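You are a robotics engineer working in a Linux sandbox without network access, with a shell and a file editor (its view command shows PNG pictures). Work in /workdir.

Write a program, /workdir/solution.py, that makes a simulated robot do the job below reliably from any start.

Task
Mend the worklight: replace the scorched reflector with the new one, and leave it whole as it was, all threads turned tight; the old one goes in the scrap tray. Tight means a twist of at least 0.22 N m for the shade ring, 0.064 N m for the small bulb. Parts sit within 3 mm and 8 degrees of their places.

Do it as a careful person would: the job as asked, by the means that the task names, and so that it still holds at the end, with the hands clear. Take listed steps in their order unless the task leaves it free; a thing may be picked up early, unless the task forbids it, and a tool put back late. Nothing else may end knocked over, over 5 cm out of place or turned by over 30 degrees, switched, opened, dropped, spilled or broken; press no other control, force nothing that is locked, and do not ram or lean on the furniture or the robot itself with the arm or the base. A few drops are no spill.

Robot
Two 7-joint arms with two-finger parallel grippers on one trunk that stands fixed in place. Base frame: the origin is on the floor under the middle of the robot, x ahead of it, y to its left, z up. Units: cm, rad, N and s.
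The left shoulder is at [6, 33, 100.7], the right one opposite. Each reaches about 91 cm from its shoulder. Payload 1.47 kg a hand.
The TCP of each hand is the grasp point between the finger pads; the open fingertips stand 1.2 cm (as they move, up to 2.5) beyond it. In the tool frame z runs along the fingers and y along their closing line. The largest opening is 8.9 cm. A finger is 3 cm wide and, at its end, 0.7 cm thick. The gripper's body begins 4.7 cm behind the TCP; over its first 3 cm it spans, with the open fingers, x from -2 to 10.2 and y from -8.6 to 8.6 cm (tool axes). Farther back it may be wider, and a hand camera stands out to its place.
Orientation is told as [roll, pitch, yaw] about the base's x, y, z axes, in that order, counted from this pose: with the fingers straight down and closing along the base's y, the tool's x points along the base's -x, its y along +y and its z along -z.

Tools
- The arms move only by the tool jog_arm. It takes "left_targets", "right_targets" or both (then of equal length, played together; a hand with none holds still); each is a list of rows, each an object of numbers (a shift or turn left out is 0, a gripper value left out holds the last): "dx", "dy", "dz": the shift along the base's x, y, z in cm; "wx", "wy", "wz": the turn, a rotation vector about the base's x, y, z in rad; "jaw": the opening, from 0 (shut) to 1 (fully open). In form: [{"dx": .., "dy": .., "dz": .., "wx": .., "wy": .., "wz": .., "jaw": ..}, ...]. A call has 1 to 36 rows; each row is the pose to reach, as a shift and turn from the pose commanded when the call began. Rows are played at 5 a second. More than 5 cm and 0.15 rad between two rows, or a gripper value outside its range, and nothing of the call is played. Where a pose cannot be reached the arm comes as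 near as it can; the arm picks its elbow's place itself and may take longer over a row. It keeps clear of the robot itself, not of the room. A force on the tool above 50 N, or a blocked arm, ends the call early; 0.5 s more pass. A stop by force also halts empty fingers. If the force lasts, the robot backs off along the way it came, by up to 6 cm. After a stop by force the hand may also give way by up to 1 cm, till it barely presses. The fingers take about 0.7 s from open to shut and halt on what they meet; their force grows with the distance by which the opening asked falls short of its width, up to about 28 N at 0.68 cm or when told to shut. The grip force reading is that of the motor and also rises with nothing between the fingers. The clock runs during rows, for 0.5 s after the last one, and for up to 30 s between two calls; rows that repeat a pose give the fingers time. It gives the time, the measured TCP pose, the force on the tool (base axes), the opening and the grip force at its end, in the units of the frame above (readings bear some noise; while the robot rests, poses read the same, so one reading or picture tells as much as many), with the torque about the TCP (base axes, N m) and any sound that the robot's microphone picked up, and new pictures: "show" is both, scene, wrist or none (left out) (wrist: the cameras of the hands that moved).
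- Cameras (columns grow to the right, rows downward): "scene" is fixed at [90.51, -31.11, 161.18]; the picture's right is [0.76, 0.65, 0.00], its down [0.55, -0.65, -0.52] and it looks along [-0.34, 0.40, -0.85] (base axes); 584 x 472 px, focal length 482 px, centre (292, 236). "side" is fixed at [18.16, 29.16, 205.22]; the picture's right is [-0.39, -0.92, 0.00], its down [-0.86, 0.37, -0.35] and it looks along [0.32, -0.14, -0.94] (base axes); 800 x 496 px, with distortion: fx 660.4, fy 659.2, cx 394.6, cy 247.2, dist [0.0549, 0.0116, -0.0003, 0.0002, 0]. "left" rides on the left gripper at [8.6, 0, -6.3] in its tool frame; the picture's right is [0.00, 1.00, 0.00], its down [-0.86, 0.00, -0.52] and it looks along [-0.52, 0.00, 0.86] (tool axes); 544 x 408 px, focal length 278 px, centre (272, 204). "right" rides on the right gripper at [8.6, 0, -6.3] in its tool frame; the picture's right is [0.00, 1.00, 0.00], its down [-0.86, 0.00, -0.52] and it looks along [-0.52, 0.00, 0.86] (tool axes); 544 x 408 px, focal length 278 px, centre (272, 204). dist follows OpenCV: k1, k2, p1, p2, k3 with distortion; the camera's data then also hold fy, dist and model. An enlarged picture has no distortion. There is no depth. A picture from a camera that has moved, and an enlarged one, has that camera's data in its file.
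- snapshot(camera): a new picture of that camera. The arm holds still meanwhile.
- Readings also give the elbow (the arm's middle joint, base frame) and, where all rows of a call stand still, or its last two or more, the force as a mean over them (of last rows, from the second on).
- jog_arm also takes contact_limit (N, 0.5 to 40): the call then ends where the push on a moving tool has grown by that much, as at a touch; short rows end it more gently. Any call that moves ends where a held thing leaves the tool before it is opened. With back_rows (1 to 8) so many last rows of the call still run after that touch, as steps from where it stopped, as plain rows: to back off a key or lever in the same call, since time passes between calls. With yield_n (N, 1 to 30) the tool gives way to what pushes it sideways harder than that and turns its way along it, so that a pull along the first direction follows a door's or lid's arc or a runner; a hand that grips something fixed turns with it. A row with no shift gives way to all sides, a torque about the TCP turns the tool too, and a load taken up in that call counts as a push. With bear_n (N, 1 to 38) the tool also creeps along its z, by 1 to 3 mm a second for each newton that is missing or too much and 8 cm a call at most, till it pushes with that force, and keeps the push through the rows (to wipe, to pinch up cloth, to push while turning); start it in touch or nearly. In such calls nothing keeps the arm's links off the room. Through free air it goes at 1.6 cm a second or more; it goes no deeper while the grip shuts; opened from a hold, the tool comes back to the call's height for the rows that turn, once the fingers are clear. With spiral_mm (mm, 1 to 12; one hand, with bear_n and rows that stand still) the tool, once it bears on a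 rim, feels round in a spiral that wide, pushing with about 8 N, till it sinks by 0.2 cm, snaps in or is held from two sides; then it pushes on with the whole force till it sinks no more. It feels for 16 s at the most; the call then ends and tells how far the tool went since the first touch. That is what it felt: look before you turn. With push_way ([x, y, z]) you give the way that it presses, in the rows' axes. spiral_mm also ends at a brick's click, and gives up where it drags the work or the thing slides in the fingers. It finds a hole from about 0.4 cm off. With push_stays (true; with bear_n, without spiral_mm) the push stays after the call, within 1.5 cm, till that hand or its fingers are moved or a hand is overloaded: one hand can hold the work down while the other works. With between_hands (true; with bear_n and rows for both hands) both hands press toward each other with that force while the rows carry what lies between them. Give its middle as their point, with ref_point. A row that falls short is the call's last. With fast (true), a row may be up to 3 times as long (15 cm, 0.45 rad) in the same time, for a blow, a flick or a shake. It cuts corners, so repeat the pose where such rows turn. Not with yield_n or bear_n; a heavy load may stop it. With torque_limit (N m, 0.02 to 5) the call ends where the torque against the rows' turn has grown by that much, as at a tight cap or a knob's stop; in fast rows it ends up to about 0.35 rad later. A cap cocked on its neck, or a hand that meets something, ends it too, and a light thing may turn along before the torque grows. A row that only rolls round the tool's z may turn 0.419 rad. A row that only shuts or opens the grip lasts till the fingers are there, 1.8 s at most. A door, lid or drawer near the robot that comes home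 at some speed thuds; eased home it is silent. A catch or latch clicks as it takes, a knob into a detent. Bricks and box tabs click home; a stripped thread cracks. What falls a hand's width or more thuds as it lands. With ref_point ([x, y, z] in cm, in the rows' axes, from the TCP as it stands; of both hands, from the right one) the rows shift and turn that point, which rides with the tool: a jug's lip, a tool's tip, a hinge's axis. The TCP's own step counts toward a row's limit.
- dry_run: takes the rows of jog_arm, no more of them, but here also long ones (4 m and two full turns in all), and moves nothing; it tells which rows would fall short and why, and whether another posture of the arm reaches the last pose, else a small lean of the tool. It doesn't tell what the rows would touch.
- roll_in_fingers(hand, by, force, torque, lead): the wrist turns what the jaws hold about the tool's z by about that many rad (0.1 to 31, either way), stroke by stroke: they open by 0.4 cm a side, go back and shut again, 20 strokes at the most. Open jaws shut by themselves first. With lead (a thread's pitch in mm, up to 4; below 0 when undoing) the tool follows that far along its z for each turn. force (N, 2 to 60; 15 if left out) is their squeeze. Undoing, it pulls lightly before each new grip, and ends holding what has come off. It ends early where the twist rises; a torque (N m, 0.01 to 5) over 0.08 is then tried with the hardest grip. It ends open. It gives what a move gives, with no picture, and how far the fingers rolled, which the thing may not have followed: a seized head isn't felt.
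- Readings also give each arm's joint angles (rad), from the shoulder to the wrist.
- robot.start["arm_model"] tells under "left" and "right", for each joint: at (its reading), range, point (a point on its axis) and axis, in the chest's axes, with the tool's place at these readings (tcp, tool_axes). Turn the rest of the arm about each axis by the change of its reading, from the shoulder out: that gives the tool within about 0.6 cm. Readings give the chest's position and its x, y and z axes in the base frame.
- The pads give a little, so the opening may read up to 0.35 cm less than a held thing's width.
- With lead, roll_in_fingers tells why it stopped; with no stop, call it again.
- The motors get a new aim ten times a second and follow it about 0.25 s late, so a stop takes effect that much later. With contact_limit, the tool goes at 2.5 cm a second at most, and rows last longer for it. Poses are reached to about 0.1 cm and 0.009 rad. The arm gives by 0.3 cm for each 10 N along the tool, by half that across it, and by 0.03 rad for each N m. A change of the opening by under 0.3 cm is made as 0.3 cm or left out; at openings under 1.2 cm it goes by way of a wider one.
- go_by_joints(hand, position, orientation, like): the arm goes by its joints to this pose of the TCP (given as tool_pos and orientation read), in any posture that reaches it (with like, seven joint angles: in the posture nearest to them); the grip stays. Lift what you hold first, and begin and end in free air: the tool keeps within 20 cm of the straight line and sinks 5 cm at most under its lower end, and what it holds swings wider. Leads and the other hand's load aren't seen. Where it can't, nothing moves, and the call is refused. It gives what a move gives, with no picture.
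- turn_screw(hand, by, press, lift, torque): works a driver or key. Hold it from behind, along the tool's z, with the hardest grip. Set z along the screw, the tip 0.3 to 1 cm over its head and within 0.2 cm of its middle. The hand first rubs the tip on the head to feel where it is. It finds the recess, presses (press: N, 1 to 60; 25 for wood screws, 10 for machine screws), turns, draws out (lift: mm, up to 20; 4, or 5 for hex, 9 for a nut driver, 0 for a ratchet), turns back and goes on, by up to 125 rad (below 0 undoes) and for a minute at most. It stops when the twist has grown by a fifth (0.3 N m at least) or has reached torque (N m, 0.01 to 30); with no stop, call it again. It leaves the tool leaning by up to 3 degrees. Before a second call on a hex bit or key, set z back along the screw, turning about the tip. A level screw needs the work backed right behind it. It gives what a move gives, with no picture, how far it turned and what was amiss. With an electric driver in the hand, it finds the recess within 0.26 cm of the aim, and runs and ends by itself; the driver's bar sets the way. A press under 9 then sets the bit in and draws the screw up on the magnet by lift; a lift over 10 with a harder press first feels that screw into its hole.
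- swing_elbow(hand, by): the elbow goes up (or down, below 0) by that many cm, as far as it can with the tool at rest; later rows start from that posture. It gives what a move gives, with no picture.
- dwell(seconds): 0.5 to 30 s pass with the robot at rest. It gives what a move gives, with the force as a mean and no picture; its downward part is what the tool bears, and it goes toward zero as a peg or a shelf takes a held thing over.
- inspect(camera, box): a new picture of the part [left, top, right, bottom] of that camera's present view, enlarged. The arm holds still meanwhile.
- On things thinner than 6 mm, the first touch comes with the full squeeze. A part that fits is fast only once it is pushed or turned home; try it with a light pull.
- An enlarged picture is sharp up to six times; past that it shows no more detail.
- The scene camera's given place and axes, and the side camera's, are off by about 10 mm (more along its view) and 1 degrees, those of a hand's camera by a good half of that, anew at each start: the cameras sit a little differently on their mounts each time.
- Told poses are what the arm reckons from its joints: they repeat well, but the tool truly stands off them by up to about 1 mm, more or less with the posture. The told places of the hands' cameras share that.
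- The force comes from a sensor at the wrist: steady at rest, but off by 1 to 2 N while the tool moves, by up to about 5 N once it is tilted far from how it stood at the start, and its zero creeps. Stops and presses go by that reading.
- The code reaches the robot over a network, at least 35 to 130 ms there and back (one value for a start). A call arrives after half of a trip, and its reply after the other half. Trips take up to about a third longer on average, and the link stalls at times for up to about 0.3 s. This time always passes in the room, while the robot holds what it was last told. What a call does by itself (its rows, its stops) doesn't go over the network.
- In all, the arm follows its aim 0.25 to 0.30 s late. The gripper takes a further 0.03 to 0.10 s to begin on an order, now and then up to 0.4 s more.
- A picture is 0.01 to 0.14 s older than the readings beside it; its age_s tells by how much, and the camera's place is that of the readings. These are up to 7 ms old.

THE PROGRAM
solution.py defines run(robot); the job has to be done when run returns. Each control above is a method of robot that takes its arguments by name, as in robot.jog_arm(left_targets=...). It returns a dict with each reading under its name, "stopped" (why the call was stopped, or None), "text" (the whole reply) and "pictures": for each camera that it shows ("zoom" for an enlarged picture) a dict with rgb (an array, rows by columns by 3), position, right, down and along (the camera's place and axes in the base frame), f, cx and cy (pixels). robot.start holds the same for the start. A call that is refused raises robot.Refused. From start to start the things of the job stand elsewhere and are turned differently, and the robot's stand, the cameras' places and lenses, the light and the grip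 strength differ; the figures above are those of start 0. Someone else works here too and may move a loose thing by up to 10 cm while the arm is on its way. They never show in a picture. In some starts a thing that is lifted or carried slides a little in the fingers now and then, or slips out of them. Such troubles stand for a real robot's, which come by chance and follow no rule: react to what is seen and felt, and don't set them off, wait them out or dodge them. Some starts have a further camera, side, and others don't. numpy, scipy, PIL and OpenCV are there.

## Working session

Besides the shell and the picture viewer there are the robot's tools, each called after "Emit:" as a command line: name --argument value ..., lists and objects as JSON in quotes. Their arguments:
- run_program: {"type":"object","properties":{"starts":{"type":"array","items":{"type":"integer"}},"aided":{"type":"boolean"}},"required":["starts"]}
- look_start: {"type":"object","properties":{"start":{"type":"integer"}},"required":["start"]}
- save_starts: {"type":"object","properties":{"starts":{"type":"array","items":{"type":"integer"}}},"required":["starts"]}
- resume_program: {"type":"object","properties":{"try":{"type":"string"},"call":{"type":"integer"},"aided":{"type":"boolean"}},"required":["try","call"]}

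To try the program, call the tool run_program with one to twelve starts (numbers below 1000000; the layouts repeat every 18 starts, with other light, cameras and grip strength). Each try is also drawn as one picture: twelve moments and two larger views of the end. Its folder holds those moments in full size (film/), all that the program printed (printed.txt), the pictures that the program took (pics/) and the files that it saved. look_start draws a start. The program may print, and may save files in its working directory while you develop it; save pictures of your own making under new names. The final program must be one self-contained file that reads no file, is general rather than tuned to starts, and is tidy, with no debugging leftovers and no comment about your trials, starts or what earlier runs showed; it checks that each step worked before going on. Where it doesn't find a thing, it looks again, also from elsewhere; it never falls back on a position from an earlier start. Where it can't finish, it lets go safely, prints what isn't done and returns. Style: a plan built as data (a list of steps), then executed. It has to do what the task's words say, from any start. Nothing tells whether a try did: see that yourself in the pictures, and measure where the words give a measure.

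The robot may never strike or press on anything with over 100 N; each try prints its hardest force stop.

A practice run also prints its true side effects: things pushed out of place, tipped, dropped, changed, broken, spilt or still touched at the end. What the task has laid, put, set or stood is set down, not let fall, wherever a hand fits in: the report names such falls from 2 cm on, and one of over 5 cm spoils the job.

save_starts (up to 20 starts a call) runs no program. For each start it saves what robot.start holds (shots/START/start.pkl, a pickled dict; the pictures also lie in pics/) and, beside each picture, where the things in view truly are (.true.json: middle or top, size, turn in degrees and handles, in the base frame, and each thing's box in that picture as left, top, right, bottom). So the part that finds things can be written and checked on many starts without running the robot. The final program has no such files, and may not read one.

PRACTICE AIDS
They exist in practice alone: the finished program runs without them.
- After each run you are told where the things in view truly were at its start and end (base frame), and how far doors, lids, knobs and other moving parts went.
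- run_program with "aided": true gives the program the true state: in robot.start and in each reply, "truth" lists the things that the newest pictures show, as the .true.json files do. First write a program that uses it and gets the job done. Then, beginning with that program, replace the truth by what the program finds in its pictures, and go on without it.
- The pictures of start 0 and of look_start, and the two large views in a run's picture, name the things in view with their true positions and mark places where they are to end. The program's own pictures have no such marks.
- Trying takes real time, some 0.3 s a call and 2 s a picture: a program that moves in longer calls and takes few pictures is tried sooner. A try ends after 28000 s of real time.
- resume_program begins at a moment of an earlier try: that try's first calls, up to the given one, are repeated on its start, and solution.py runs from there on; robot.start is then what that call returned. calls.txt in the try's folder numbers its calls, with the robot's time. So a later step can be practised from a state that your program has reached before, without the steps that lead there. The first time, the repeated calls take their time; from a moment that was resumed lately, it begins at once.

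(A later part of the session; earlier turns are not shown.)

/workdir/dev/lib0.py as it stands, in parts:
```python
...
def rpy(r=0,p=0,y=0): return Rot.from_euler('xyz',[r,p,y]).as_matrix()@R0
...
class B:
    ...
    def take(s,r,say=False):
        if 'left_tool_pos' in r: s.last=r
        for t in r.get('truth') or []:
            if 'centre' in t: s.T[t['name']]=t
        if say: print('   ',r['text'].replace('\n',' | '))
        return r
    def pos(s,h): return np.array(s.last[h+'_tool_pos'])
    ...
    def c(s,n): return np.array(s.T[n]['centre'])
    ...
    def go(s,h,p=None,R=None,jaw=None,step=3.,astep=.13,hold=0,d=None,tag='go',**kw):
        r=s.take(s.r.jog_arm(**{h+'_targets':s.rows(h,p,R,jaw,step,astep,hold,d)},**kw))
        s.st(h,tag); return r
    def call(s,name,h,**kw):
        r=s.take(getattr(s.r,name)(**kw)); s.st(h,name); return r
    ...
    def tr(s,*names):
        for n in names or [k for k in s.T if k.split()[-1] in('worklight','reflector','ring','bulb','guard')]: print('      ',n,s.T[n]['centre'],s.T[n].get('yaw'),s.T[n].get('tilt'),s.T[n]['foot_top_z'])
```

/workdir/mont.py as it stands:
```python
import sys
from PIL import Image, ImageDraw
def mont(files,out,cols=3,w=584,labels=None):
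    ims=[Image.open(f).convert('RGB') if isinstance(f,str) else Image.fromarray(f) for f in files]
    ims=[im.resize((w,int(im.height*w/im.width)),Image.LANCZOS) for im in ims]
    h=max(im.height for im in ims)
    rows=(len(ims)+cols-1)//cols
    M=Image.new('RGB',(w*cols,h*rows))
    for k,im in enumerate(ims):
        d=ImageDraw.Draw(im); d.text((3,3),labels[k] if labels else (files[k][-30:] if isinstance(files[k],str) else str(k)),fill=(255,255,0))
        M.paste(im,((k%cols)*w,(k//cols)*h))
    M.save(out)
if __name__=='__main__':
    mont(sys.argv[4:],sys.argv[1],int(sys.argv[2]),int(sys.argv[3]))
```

Emit:
resume_program --try "runs/008_start11" --call 64 --aided true

```text
start 11: the program ran to its end; ended at 312 s after 23 calls; force stops 0; side effects: lamp scorched is still touched; picture: runs/009_start11/film.png
truly, at the start (base frame, cm): worklight middle [55.0, 1.6, 77.3], turned -55.0 degrees; new reflector middle [55.7, 23.3, 73.5], turned -97.0 degrees; shade ring middle [55.0, 1.6, 81.5], turned -55.0 degrees; small bulb middle [55.0, 1.6, 84.3], turned -55.0 degrees; wire guard middle [55.0, 1.6, 85.4], turned -55.0 degrees; scorched reflector middle [55.0, 1.6, 81.9], turned -55.0 degrees; scrap tray top [58.0, -25.0, 72.4], turned -85.0 degrees; scrap tray middle [58.0, -25.0, 73.7], turned -85.0 degrees; orange tester screwdriver middle [73.0, 20.1, 72.6], turned -12.0 degrees; white plug middle [77.2, 17.9, 74.0], turned 161.0 degrees
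truly, at the end (base frame, cm): worklight middle [55.0, 1.6, 77.3], turned -55.0 degrees; new reflector middle [55.7, 23.3, 73.5], turned -97.0 degrees; shade ring middle [58.1, -39.4, 72.9], turned 43.0 degrees; small bulb middle [52.0, 14.4, 75.7], turned 179.0 degrees; wire guard middle [62.1, 12.7, 75.6], turned -42.0 degrees; scorched reflector middle [55.0, 1.3, 86.8], turned -54.0 degrees; scrap tray top [58.0, -24.3, 72.4], turned -85.0 degrees; scrap tray middle [58.0, -24.3, 73.7], turned -85.0 degrees; worklight leaflet middle [84.3, -16.3, 85.3], turned -89.0 degrees; white plug middle [79.7, 10.0, 73.7], turned 85.0 degrees; orange tester screwdriver middle [73.0, 20.1, 72.6], turned -12.0 degrees; white plug middle [77.8, 14.1, 73.3], turned -151.0 degrees; white plug middle [77.2, 17.9, 74.0], turned 161.0 degrees; white plug middle [83.5, 9.2, 73.7], turned -82.0 degrees; steel colander middle [82.5, 15.6, 76.3], turned -117.0 degrees; white plug middle [84.3, 13.7, 73.3], turned 150.0 degrees
truly, parts that move: outlet switch turns from -12 (shut) to 12 (open) degrees: -12 at the start, -12 to -12 on the way, -12 at the end; lamp switch turns from -12 (shut) to 12 (open) degrees: -12 at the start, -12 to -12 on the way, -12 at the end
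off its thread and is still held ['fingers rolled: -3.84', 'strokes: 2', 'stopped: it has come off its thread and is still held']
go right t 282.3 p [54.91, 1.58, 84.59] o [-0.003, -0.002, 0.7] F [0.1, -0.2, -0.4] T [0.02, 0.01, -0.02] w 5.62 27.9 j7 -2.902  
       worklight [55.0, 1.6, 77.3] -55.0 0 [72.0, 82.6]
       shade ring [55.0, 1.6, 82.9] 83.0 0 [81.9, 83.8]
       scorched reflector [55.0, 1.6, 81.9] -54.0 0 [80.4, 83.4]
go right t 284.2 p [54.96, 1.56, 92.61] o [-0.004, -0.002, 0.698] F [0.2, -0.3, -0.3] T [0.04, 0.04, -0.01] w 5.62 27.6 j7 -2.951  
go right t 286.1 p [54.93, 1.61, 92.9] o [-0.005, 0.001, 0.004] F [0.1, -0.1, -0.3] T [0.0, 0.03, 0.0] w 5.62 27.6 j7 -2.306  
go right t 290.2 p [58.0, -39.41, 93.11] o [0.005, -0.003, -0.003] F [0.2, -0.2, -0.4] T [0.0, 0.03, -0.02] w 5.62 27.9 j7 -3.063  
go right t 292.1 p [58.05, -39.4, 75.95] o [0.0, 0.007, -0.003] F [0.2, -0.3, -0.1] T [0.02, 0.03, -0.02] w 5.62 27.8 j7 -2.869  
go right t 294.8 p [58.06, -39.38, 74.68] o [0.0, 0.007, -0.003] F [0.1, -0.3, 0.1] T [0.02, 0.03, -0.01] w 5.62 27.9 j7 -2.854 stopped in row 10 (right hand): the force on the tool changed by as mu 
       shade ring [58.1, -39.4, 73.0] 43.0 0 [72.0, 73.9]
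go right t 296.5 p [58.06, -39.38, 74.67] o [0.0, 0.007, -0.003] F [0.0, -0.6, -0.2] T [0.0, 0.03, -0.01] w 7.14 0.2 j7 -2.854  
go right t 298.0 p [57.95, -39.33, 86.63] o [-0.002, 0.005, -0.002] F [0.0, -0.2, -0.3] T [0.03, 0.01, 0.0] w 7.14 0.0 j7 -2.995  
       shade ring [58.1, -39.4, 72.9] 43.0 0 [72.0, 73.9]
go right t 301.1 p [55.14, -5.25, 92.03] o [0.0, -0.005, 0.0] F [0.1, -0.3, -0.2] T [0.04, 0.0, 0.0] w 2.62 0.0 j7 -2.342  
go right t 304.6 p [54.87, -5.09, 85.01] o [0.005, 0.003, 0.002] F [0.2, -0.3, -0.2] T [0.04, 0.03, -0.01] w 2.62 0.0 j7 -2.293  
go right t 305.6 p [55.03, -5.17, 84.31] o [0.0, -0.004, 0.002] F [0.2, -0.2, -0.1] T [0.03, 0.04, -0.01] w 2.62 0.0 j7 -2.283  
go right t 307.4 p [55.05, -5.12, 84.33] o [-0.002, 0.0, 0.003] F [-0.2, 0.0, 0.6] T [0.05, 0.08, 0.01] w 0.42 25.8 j7 -2.285  
       scorched reflector [55.0, 1.4, 81.9] -54.0 0 [80.4, 83.4]
go right t 309.4 p [55.08, -5.11, 85.23] o [-0.003, 0.0, 0.002] F [0.3, 0.6, -1.3] T [-0.04, 0.04, -0.02] w 0.42 25.8 j7 -2.29  
       scorched reflector [55.1, 1.4, 82.8] -54.0 0 [81.2, 84.3]
go right t 311.7 p [55.07, -5.19, 89.29] o [-0.005, 0.0, 0.002] F [0.1, -0.2, -1.0] T [-0.02, 0.03, -0.02] w 0.42 25.8 j7 -2.325  
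       scorched reflector [55.0, 1.3, 86.8] -54.0 0 [85.2, 88.4]
```

```bash
cd /workdir; python3 mont.py v/a.png 4 480 runs/008_start11/pics/*zoom*.png runs/009_start11/pics/*zoom*.png $(ls runs/009_start11/pics/*right.png | tail -8 | head -6)
```

```text
(no output)
```

View /workdir/v/a.png

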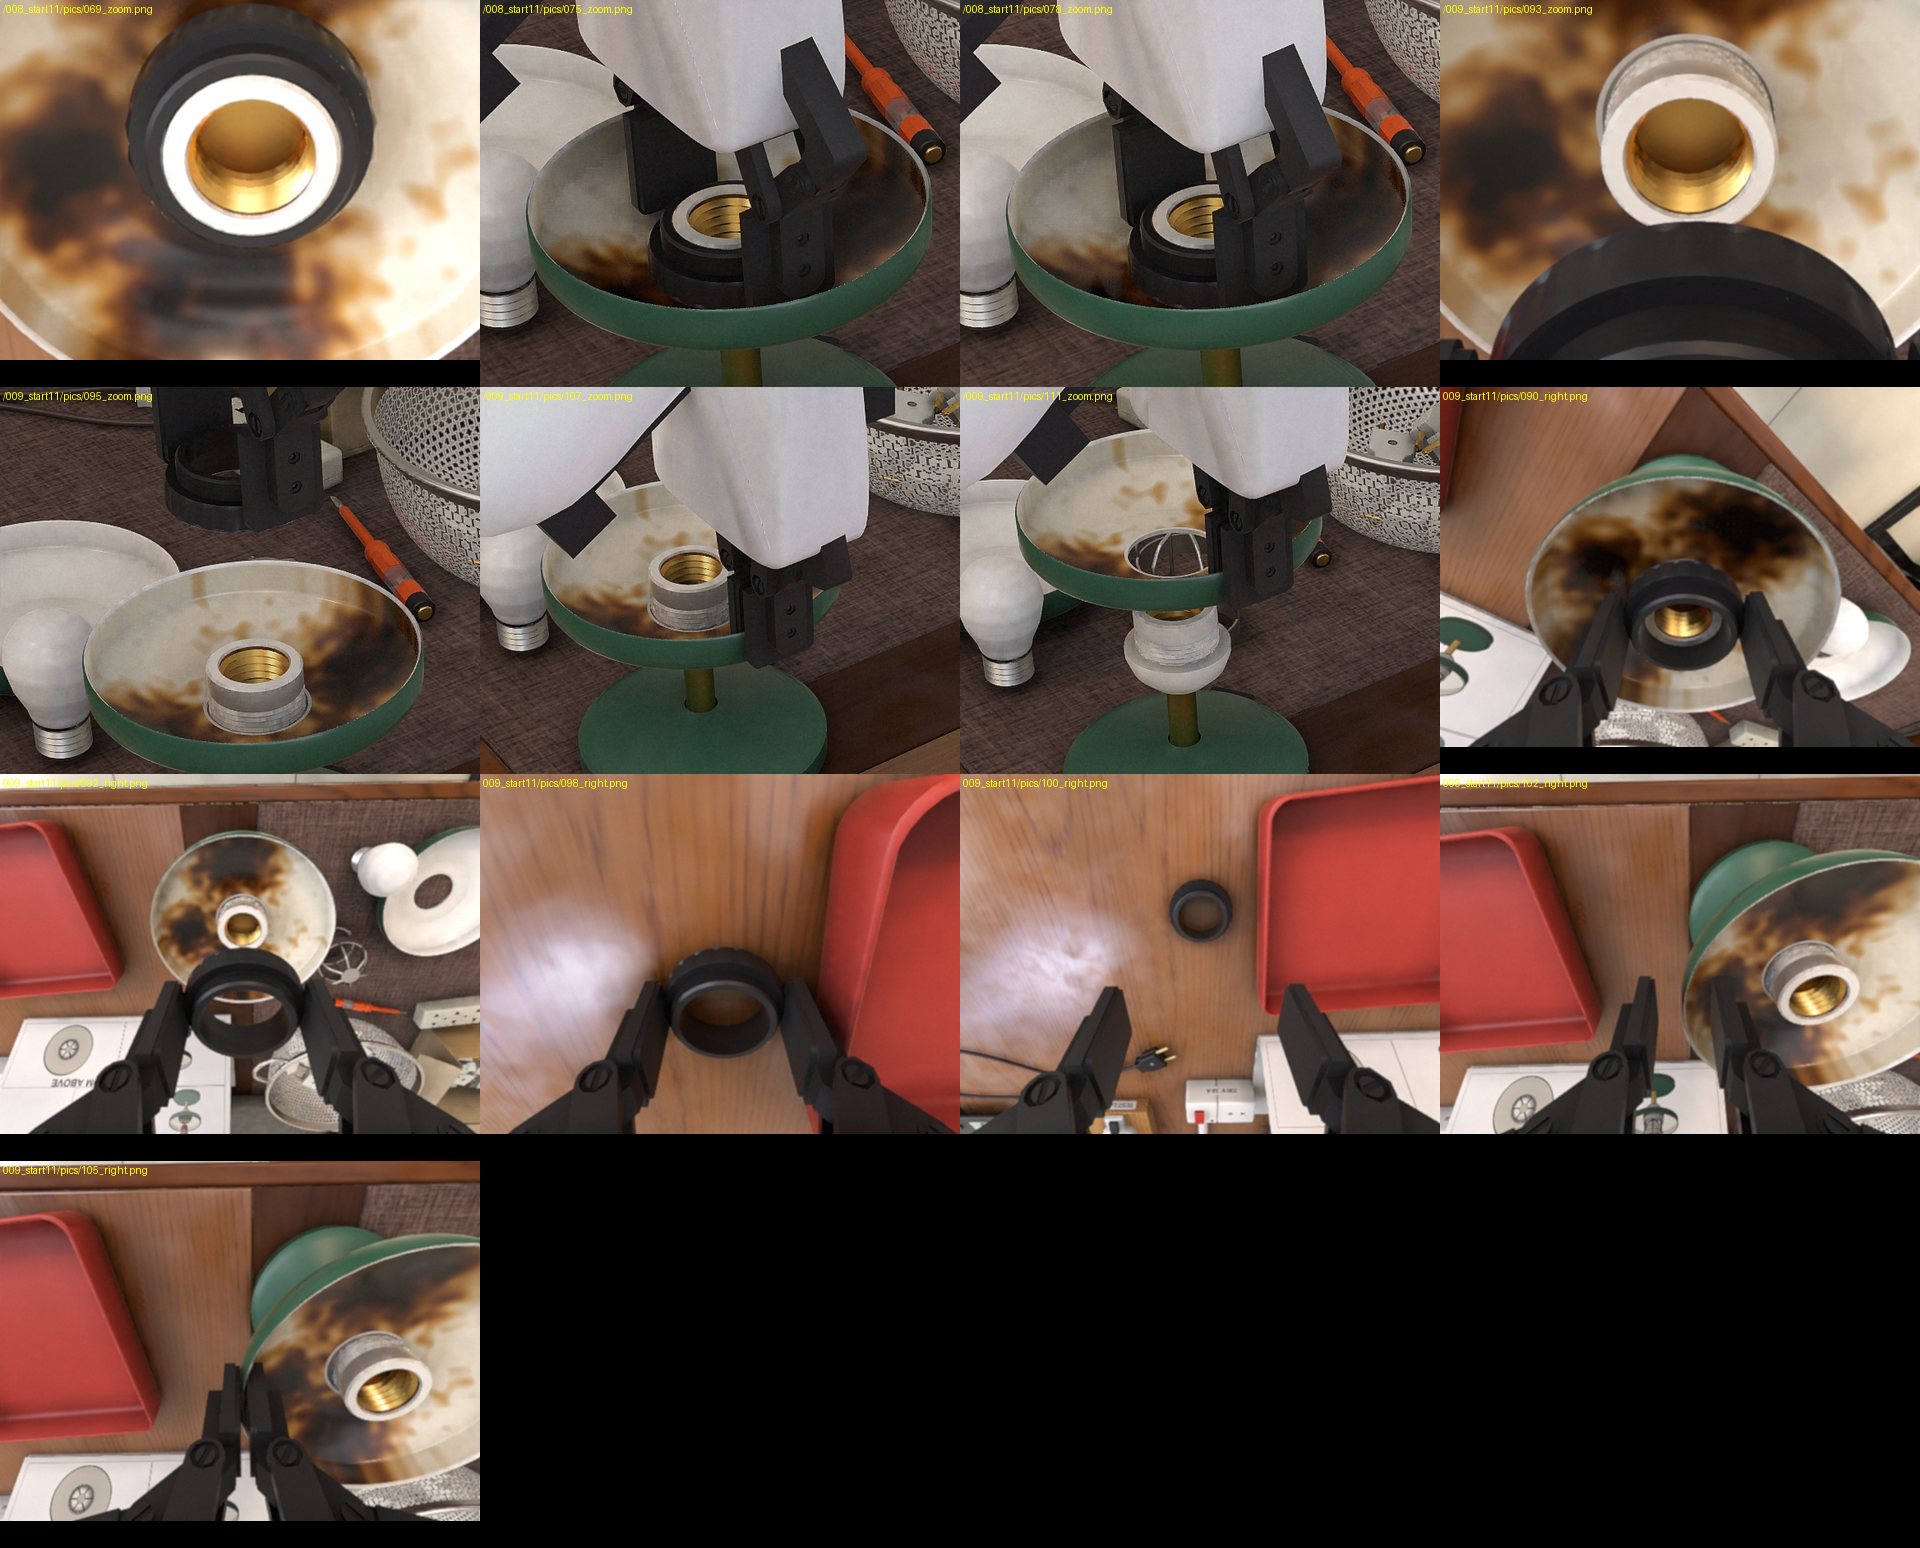

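```bash
cd /workdir; cat > dev/e6.py <<'E'
def run(robot):
    b=B(robot); h='right'
    x,y=55.0,1.6
    b.go(h,[58,-24.3-6.5,89.3],rpy())
    b.go(h,[58,-24.3-6.5,78],rpy())
    b.go(h,d=[0,0,-3],step=.15,contact_limit=2,show='wrist');b.tr('scorched reflector')
    b.go(h,jaw=.2,hold=3)
    b.go(h,d=[0,0,20],show='wrist');b.tr('scorched reflector')
    h='left'
    b.go(h,[55.7,23.3+6.65,90],rpy(),jaw=.3)
    b.go(h,[55.7,23.3+6.65,75.9],rpy(),contact_limit=3)
    b.go(h,jaw=0,hold=3,show='wrist');b.tr('new reflector')
    b.go(h,d=[0,0,14],show='wrist');b.tr('new reflector')
    off=b.c('new reflector')-b.pos(h)
    b.go(h,np.array([x,y,86])-off,rpy(),show='wrist');b.tr('new reflector')
    b.go(h,np.array([x,y,85])-off,rpy(),show='wrist');b.tr('new reflector')
    b.go(h,d=[0,0,-4],step=.15,contact_limit=2,show='wrist');b.tr('new reflector')
    b.go(h,jaw=.2,hold=3)
    b.go(h,d=[0,0,10],show='wrist');b.tr('new reflector')
    b.go(h,[42,26,100],rpy())
    h='right'
    b.go(h,[58.1,-39.4,85],rpy(),jaw=.78)
    b.go(h,[58.1,-39.4,74.55],rpy(),contact_limit=3)
    b.go(h,jaw=0,hold=3)
    b.go(h,[58.1,-39.4,90],rpy())
    b.go(h,[x,y,90],rpy())
    b.go(h,[x,y,86],rpy(),show='wrist');b.tr('shade ring')
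    b.go(h,d=[0,0,-4],step=.15,contact_limit=3,show='wrist');b.tr('shade ring')
    for i in range(3):
        b.call('roll_in_fingers',h,hand=h,by=30,force=20,lead=2.5,torque=.3)
        r=b.last
        b.go(h,show='wrist'); b.tr('worklight','shade ring','new reflector')
        if r['stopped']: break
E
cat dev/lib0.py dev/e6.py > solution.py; tail -1 runs/009_start11/calls.txt
```

```text
87 312.0 s inspect
```

Emit:
resume_program --try "runs/009_start11" --call 87 --aided true

```text
start 11: the program ran to its end; ended at 440 s after 24 calls; force stops 0; side effects: none; picture: runs/010_start11/film.png
truly, at the start (base frame, cm): worklight middle [55.0, 1.6, 77.3], turned -55.0 degrees; new reflector middle [55.7, 23.3, 73.5], turned -97.0 degrees; shade ring middle [55.0, 1.6, 81.5], turned -55.0 degrees; small bulb middle [55.0, 1.6, 84.3], turned -55.0 degrees; wire guard middle [55.0, 1.6, 85.4], turned -55.0 degrees; scorched reflector middle [55.0, 1.6, 81.9], turned -55.0 degrees; scrap tray top [58.0, -25.0, 72.4], turned -85.0 degrees; scrap tray middle [58.0, -25.0, 73.7], turned -85.0 degrees; orange tester screwdriver middle [73.0, 20.1, 72.6], turned -12.0 degrees; white plug middle [77.2, 17.9, 74.0], turned 161.0 degrees
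truly, at the end (base frame, cm): worklight middle [55.0, 1.5, 77.3], turned -59.0 degrees; new reflector middle [54.9, 1.5, 81.9], turned -100.0 degrees; shade ring middle [55.0, 1.5, 81.5], turned 31.0 degrees; small bulb middle [52.0, 14.4, 75.7], turned 179.0 degrees; wire guard middle [62.1, 12.7, 75.6], turned -42.0 degrees; scorched reflector middle [58.0, -24.3, 73.9], turned -54.0 degrees; scrap tray top [58.0, -24.3, 72.4], turned -85.0 degrees; orange tester screwdriver middle [73.0, 20.1, 72.6], turned -12.0 degrees; white plug middle [79.7, 10.0, 73.7], turned 85.0 degrees; white plug middle [77.8, 14.1, 73.3], turned -151.0 degrees; scrap tray middle [58.0, -24.3, 73.7], turned -85.0 degrees; white plug middle [77.2, 17.9, 74.0], turned 161.0 degrees; white plug middle [83.5, 9.2, 73.7], turned -82.0 degrees; steel colander middle [82.5, 15.6, 76.3], turned -117.0 degrees; white plug middle [84.3, 13.7, 73.3], turned 150.0 degrees; white plug middle [81.5, 20.7, 73.4], turned 137.0 degrees
truly, parts that move: outlet switch turns from -12 (shut) to 12 (open) degrees: -12 at the start, -12 to -12 on the way, -12 at the end; right box flap turns from 0 (shut) to 212 (open) degrees: 212 at the start, 212 to 212 on the way, 212 at the end; lamp switch turns from -12 (shut) to 12 (open) degrees: -12 at the start, -12 to -12 on the way, -12 at the end
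0.0, -0.5] T [0.08, -0.01, 0.01] w 0.49 26.5 j7 -1.925  
       new reflector [54.9, 1.5, 85.0] -96.0 0 [83.4, 86.5]
go left t 343.8 p [54.88, 8.11, 84.34] o [0.001, -0.001, 0.002] F [-0.4, 0.4, 0.7] T [0.0, -0.07, 0.01] w 0.49 26.7 j7 -1.918 stopped in row 24 (left hand): the force on the tool changed by as muc 
       new reflector [55.0, 1.6, 81.9] -96.0 0 [80.4, 83.4]
go left t 345.5 p [54.89, 8.11, 84.34] o [0.003, -0.003, 0.002] F [-0.1, 0.0, 0.3] T [0.02, -0.03, 0.0] w 1.79 0.0 j7 -1.918  
go left t 347.0 p [54.84, 8.12, 94.31] o [0.001, -0.003, 0.004] F [-0.1, 0.1, -0.2] T [0.01, -0.02, 0.0] w 1.79 0.0 j7 -1.941  
       new reflector [55.0, 1.6, 81.9] -96.0 0 [80.4, 83.4]
go left t 349.3 p [41.96, 25.96, 99.98] o [0.005, -0.004, -0.005] F [0.0, 0.0, 0.1] T [0.01, 0.01, 0.0] w 1.79 0.1 j7 -1.953  
go right t 351.0 p [58.02, -39.34, 84.95] o [0.002, 0.0, 0.001] F [0.2, -0.2, 0.0] T [0.03, 0.04, 0.0] w 6.92 0.1 j7 -2.993  
go right t 355.8 p [58.22, -39.47, 74.57] o [0.0, -0.002, 0.001] F [0.2, -0.2, 0.0] T [0.02, 0.04, -0.01] w 6.92 0.1 j7 -2.871  
go right t 357.7 p [58.21, -39.47, 74.57] o [0.0, -0.002, 0.001] F [0.2, 0.0, 0.1] T [-0.01, 0.06, -0.01] w 5.62 27.8 j7 -2.871  
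go right t 359.6 p [58.07, -39.43, 90.05] o [0.0, -0.002, 0.001] F [0.1, -0.2, -0.4] T [0.02, 0.03, -0.02] w 5.62 27.5 j7 -3.051  
go right t 363.1 p [55.01, 1.63, 89.97] o [-0.002, 0.0, -0.003] F [0.3, -0.2, -0.6] T [0.03, 0.04, -0.01] w 5.62 27.8 j7 -2.224  
go right t 364.1 p [54.93, 1.64, 86.06] o [0.0, 0.0, -0.002] F [0.0, 0.2, -0.2] T [-0.03, 0.0, 0.0] w 5.62 28.2 j7 -2.201  
       shade ring [54.9, 1.6, 84.4] 43.0 0 [83.5, 85.4]
go right t 367.9 p [55.08, 1.6, 83.9] o [-0.002, 0.002, -0.002] F [0.7, 0.0, 0.0] T [-0.01, 0.02, -0.03] w 5.62 28.2 j7 -2.178 stopped in row 16 (right hand): the force on the tool changed by as mu 
       shade ring [55.0, 1.6, 82.3] 43.0 0 [81.3, 83.3]
roll_in_fingers right t 439.0 p [54.97, 1.56, 83.26] o [-0.004, -0.009, -2.339] F [0.1, 0.0, -0.4] T [-0.02, 0.03, -0.01] w 7.03 0.0 j7 -0.073 the twist at the wrist rose to the torque asked for ['fingers rolled: 18.884', 'strokes: 8', 'stopped: the twist at the wrist rose to the torque asked for']
go right t 439.9 p [54.97, 1.56, 83.26] o [-0.004, -0.009, -2.339] F [0.2, -0.1, -0.3] T [0.0, 0.04, 0.0] w 7.03 0.0 j7 -0.073  
       worklight [55.0, 1.5, 77.3] -59.0 0 [72.0, 82.6]
       shade ring [55.0, 1.5, 81.5] 31.0 0 [80.6, 82.5]
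       new reflector [54.9, 1.5, 81.9] -100.0 0 [80.4, 83.4]
```

```bash
cd /workdir; cat runs/010_start11/printed.txt | cut -c1-330
```

```text
go right t 314.5 p [57.95, -30.75, 89.34] o [-0.004, 0.0, 0.002] F [-0.1, 0.1, -1.1] T [-0.09, -0.01, 0.0] w 0.42 25.8 j7 -2.857  
go right t 316.0 p [58.07, -30.78, 77.92] o [0.007, 0.0, 0.002] F [-0.2, 0.2, -1.2] T [-0.09, -0.01, -0.02] w 0.42 26.0 j7 -2.728  
go right t 319.4 p [58.09, -30.8, 76.32] o [0.007, 0.002, 0.002] F [0.2, -0.2, -0.3] T [-0.03, 0.03, -0.02] w 0.42 25.7 j7 -2.71 stopped in row 13 (right hand): the force on the tool changed by as mu 
       scorched reflector [58.0, -24.3, 73.9] -54.0 0 [72.4, 75.5]
go right t 321.0 p [58.09, -30.8, 76.32] o [0.007, 0.002, 0.002] F [0.3, -0.1, -0.2] T [0.01, 0.05, -0.02] w 1.79 0.1 j7 -2.71  
go right t 323.2 p [58.06, -30.81, 96.41] o [0.005, -0.002, -0.003] F [0.7, -0.1, -0.4] T [0.02, 0.09, -0.02] w 1.79 0.2 j7 -2.932  
       scorched reflector [58.0, -24.3, 73.9] -54.0 0 [72.4, 75.4]
go left t 325.1 p [55.69, 29.92, 89.98] o [0.003, 0.004, -0.005] F [-0.1, -0.2, 0.4] T [0.02, -0.01, 0.0] w 2.7 0.0 j7 -2.244  
go left t 331.4 p [55.72, 30.01, 75.92] o [-0.004, -0.005, 0.003] F [-0.2, 0.1, 0.5] T [0.0, -0.03, 0.01] w 2.7 0.1 j7 -2.262  
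go left t 333.3 p [55.72, 29.99, 75.92] o [-0.004, -0.005, 0.003] F [-0.1, -0.4, 0.7] T [0.01, 0.0, 0.01] w 0.49 26.7 j7 -2.26  
       new reflector [55.8, 23.4, 73.5] -95.0 0 [72.0, 75.0]
go left t 335.0 p [55.67, 29.98, 89.89] o [-0.002, -0.005, 0.003] F [-0.2, 0.4, -0.8] T [0.02, -0.04, 0.01] w 0.49 26.1 j7 -2.25  
       new reflector [55.8, 23.5, 87.5] -95.0 0 [85.9, 89.0]
go left t 337.6 p [54.96, 8.03, 88.39] o [-0.004, 0.001, 0.002] F [-0.4, 0.2, -0.3] T [0.03, -0.05, 0.0] w 0.49 26.1 j7 -1.929  
       new reflector [55.1, 1.5, 86.0] -96.0 0 [84.4, 87.5]
go left t 338.4 p [54.83, 8.09, 87.41] o [-0.004, 0.001, 0.002] F [0.0, 0.0, -0.5] T [0.08, -0.01, 0.01] w 0.49 26.5 j7 -1.925  
       new reflector [54.9, 1.5, 85.0] -96.0 0 [83.4, 86.5]
go left t 343.8 p [54.88, 8.11, 84.34] o [0.001, -0.001, 0.002] F [-0.4, 0.4, 0.7] T [0.0, -0.07, 0.01] w 0.49 26.7 j7 -1.918 stopped in row 24 (left hand): the force on the tool changed by as muc 
       new reflector [55.0, 1.6, 81.9] -96.0 0 [80.4, 83.4]
go left t 345.5 p [54.89, 8.11, 84.34] o [0.003, -0.003, 0.002] F [-0.1, 0.0, 0.3] T [0.02, -0.03, 0.0] w 1.79 0.0 j7 -1.918  
go left t 347.0 p [54.84, 8.12, 94.31] o [0.001, -0.003, 0.004] F [-0.1, 0.1, -0.2] T [0.01, -0.02, 0.0] w 1.79 0.0 j7 -1.941  
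       new reflector [55.0, 1.6, 81.9] -96.0 0 [80.4, 83.4]
go left t 349.3 p [41.96, 25.96, 99.98] o [0.005, -0.004, -0.005] F [0.0, 0.0, 0.1] T [0.01, 0.01, 0.0] w 1.79 0.1 j7 -1.953  
go right t 351.0 p [58.02, -39.34, 84.95] o [0.002, 0.0, 0.001] F [0.2, -0.2, 0.0] T [0.03, 0.04, 0.0] w 6.92 0.1 j7 -2.993  
go right t 355.8 p [58.22, -39.47, 74.57] o [0.0, -0.002, 0.001] F [0.2, -0.2, 0.0] T [0.02, 0.04, -0.01] w 6.92 0.1 j7 -2.871  
go right t 357.7 p [58.21, -39.47, 74.57] o [0.0, -0.002, 0.001] F [0.2, 0.0, 0.1] T [-0.01, 0.06, -0.01] w 5.62 27.8 j7 -2.871  
go right t 359.6 p [58.07, -39.43, 90.05] o [0.0, -0.002, 0.001] F [0.1, -0.2, -0.4] T [0.02, 0.03, -0.02] w 5.62 27.5 j7 -3.051  
go right t 363.1 p [55.01, 1.63, 89.97] o [-0.002, 0.0, -0.003] F [0.3, -0.2, -0.6] T [0.03, 0.04, -0.01] w 5.62 27.8 j7 -2.224  
go right t 364.1 p [54.93, 1.64, 86.06] o [0.0, 0.0, -0.002] F [0.0, 0.2, -0.2] T [-0.03, 0.0, 0.0] w 5.62 28.2 j7 -2.201  
       shade ring [54.9, 1.6, 84.4] 43.0 0 [83.5, 85.4]
go right t 367.9 p [55.08, 1.6, 83.9] o [-0.002, 0.002, -0.002] F [0.7, 0.0, 0.0] T [-0.01, 0.02, -0.03] w 5.62 28.2 j7 -2.178 stopped in row 16 (right hand): the force on the tool changed by as mu 
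       shade ring [55.0, 1.6, 82.3] 43.0 0 [81.3, 83.3]
roll_in_fingers right t 439.0 p [54.97, 1.56, 83.26] o [-0.004, -0.009, -2.339] F [0.1, 0.0, -0.4] T [-0.02, 0.03, -0.01] w 7.03 0.0 j7 -0.073 the twist at the wrist rose to the torque asked for ['fingers rolled: 18.884', 'strokes: 8', 'stopped: the twist at the wrist rose to the torque asked for']
go right t 439.9 p [54.97, 1.56, 83.26] o [-0.004, -0.009, -2.339] F [0.2, -0.1, -0.3] T [0.0, 0.04, 0.0] w 7.03 0.0 j7 -0.073  
       worklight [55.0, 1.5, 77.3] -59.0 0 [72.0, 82.6]
       shade ring [55.0, 1.5, 81.5] 31.0 0 [80.6, 82.5]
       new reflector [54.9, 1.5, 81.9] -100.0 0 [80.4, 83.4]
```

```bash
cd /workdir; cat > dev/e7.py <<'E'
def twist(b,h,steps,names,**kw):
    for a in steps:
        r=b.take(b.r.jog_arm(**{h+'_targets':[{'wz':-a}]*5},**kw))
        print(r[h+'_orientation'][2],r[h+'_wrist_force'],r[h+'_wrist_torque'],r[h+'_grip_width'],[l for l in r['text'].split('\n') if 'heard' in l or 'mean' in l or 'stop' in l])
    b.take(b.r.snapshot(camera=h)); b.tr(*names)
def run(robot):
    b=B(robot); h='right'
    x,y=55.0,1.5
    N=('worklight','shade ring','new reflector')
    b.go(h,[x,y,83.1],rpy(0,0,-1.5),hold=2)
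    print(b.last['text'])
    print(b.r.dwell(seconds=2)['text'])
    b.go(h,jaw=0,hold=3)
    twist(b,h,[.02]*8,N)
    twist(b,h,[.02]*4,N)
    twist(b,h,[-.02]*10,N)
    twist(b,h,[-.05]*6,N)
    twist(b,h,[-.1]*6,N)
    twist(b,h,[.1]*5,N)
    twist(b,h,[.04]*12,N)
E
cat dev/lib0.py dev/e7.py > solution.py; tail -1 runs/010_start11/calls.txt
```

```text
111 439.9 s jog_arm
```

Emit:
resume_program --try "runs/010_start11" --call 111 --aided true

```text
start 11: the program ran to its end; ended at 532 s after 61 calls; force stops 0; side effects: lamp ring is still touched; picture: runs/011_start11/film.png
truly, at the start (base frame, cm): worklight middle [55.0, 1.6, 77.3], turned -55.0 degrees; new reflector middle [55.7, 23.3, 73.5], turned -97.0 degrees; shade ring middle [55.0, 1.6, 81.5], turned -55.0 degrees; small bulb middle [55.0, 1.6, 84.3], turned -55.0 degrees; wire guard middle [55.0, 1.6, 85.4], turned -55.0 degrees; scorched reflector middle [55.0, 1.6, 81.9], turned -55.0 degrees; scrap tray top [58.0, -25.0, 72.4], turned -85.0 degrees; scrap tray middle [58.0, -25.0, 73.7], turned -85.0 degrees; orange tester screwdriver middle [73.0, 20.1, 72.6], turned -12.0 degrees; white plug middle [77.2, 17.9, 74.0], turned 161.0 degrees
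truly, at the end (base frame, cm): worklight middle [55.1, 1.5, 77.3], turned -71.0 degrees; new reflector middle [55.1, 1.4, 81.9], turned -116.0 degrees; shade ring middle [55.1, 1.5, 81.5], turned 14.0 degrees; small bulb middle [52.0, 14.4, 75.7], turned 179.0 degrees; wire guard middle [62.1, 12.7, 75.6], turned -42.0 degrees; scorched reflector middle [58.0, -24.3, 73.9], turned -54.0 degrees; scrap tray top [58.0, -24.3, 72.4], turned -85.0 degrees; orange tester screwdriver middle [73.0, 20.1, 72.6], turned -12.0 degrees; white plug middle [79.7, 10.0, 73.7], turned 85.0 degrees; white plug middle [77.8, 14.1, 73.3], turned -151.0 degrees; scrap tray middle [58.0, -24.3, 73.7], turned -85.0 degrees; white plug middle [77.2, 17.9, 74.0], turned 161.0 degrees; white plug middle [83.5, 9.2, 73.7], turned -82.0 degrees; steel colander middle [82.5, 15.6, 76.3], turned -117.0 degrees; white plug middle [84.3, 13.7, 73.3], turned 150.0 degrees; white plug middle [81.5, 20.7, 73.4], turned 137.0 degrees
truly, parts that move: outlet switch turns from -12 (shut) to 12 (open) degrees: -12 at the start, -12 to -12 on the way, -12 at the end
27, -0.01]', 'right_mean force: [-2.4, -3.48, 0.58]']
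-0.834 [0.4, 0.2, -0.3] [0.01, 0.02, 0.01] 5.62 ['left_mean force: [-0.17, 0.25, -0.01]', 'right_mean force: [-0.4, -0.82, -0.28]']
-0.941 [0.1, -0.6, -0.3] [-0.02, 0.04, 0.04] 5.59 ['left_mean force: [-0.2, 0.25, -0.04]', 'right_mean force: [-0.09, -1.01, -0.17]']
-1.037 [-0.1, -0.1, -0.3] [0.0, 0.0, 0.02] 5.59 ['left_mean force: [-0.19, 0.26, -0.02]', 'right_mean force: [0.04, -0.08, -0.23]']
-1.138 [-0.3, -1.2, 1.0] [0.12, 0.25, 0.07] 5.59 ['left_mean force: [-0.21, 0.26, -0.02]', 'right_mean force: [0.73, -0.28, 0.19]']
       worklight [55.0, 1.4, 77.3] -55.0 0 [72.0, 82.6]
       shade ring [55.0, 1.4, 81.5] 41.0 0 [80.6, 82.5]
       new reflector [55.0, 1.4, 81.9] -100.0 0 [80.4, 83.4]
-1.174 [1.4, 0.2, -0.1] [-0.11, 0.25, 0.16] 5.59 ['left_mean force: [-0.2, 0.25, -0.05]', 'right_mean force: [1.46, 0.27, -0.21]']
-1.211 [0.6, -1.0, 1.0] [0.01, 0.39, 0.22] 5.59 ['left_mean force: [-0.2, 0.24, -0.02]', 'right_mean force: [1.34, -0.22, 0.18]']
-1.249 [1.4, -0.2, -0.2] [-0.09, 0.14, 0.33] 5.59 ['left_mean force: [-0.17, 0.23, 0.01]', 'right_mean force: [1.49, -0.11, -0.08]']
-1.294 [0.2, 0.3, -0.4] [-0.08, -0.05, 0.27] 5.59 ['left_mean force: [-0.16, 0.22, -0.01]', 'right_mean force: [-0.75, -1.69, 0.81]']
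-1.337 [-1.8, -0.3, 0.2] [0.17, -0.4, 0.2] 5.59 ['left_mean force: [-0.18, 0.21, 0.01]', 'right_mean force: [-0.02, -0.13, 0.62]']
-1.374 [0.6, 2.7, -0.3] [0.09, -0.12, 0.04] 5.62 ['left_mean force: [-0.18, 0.23, 0.0]', 'right_mean force: [-1.0, 0.5, 0.72]']
-1.414 [0.0, 1.6, 0.1] [0.05, 0.43, 0.1] 5.62 ['left_mean force: [-0.21, 0.22, 0.0]', 'right_mean force: [-0.59, 1.66, 0.22]']
-1.459 [-0.9, -0.1, 1.3] [0.03, 0.38, 0.14] 5.62 ['left_mean force: [-0.22, 0.19, -0.01]', 'right_mean force: [0.29, 0.92, 0.17]']
-1.492 [-0.9, -0.4, 1.2] [0.05, 0.35, 0.16] 5.62 ['left_mean force: [-0.22, 0.19, -0.02]', 'right_mean force: [0.0, 0.44, 0.4]']
-1.538 [1.5, 0.2, -0.1] [0.12, 0.59, 0.04] 5.62 ['left_mean force: [-0.22, 0.19, -0.01]', 'right_mean force: [0.26, 0.48, 0.37]']
-1.576 [-2.3, -0.9, 0.6] [-0.13, -0.29, 0.1] 5.62 ['left_mean force: [-0.22, 0.21, -0.03]', 'right_mean force: [0.26, -0.74, 0.81]']
-1.614 [2.3, 1.2, -0.4] [0.03, -0.02, 0.03] 5.62 ['left_mean force: [-0.21, 0.19, -0.03]', 'right_mean force: [0.33, -0.47, -0.32]']
       worklight [55.1, 1.5, 77.3] -71.0 0 [72.0, 82.6]
       shade ring [55.1, 1.5, 81.5] 14.0 0 [80.6, 82.5]
       new reflector [55.1, 1.4, 81.9] -116.0 0 [80.4, 83.4]
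```

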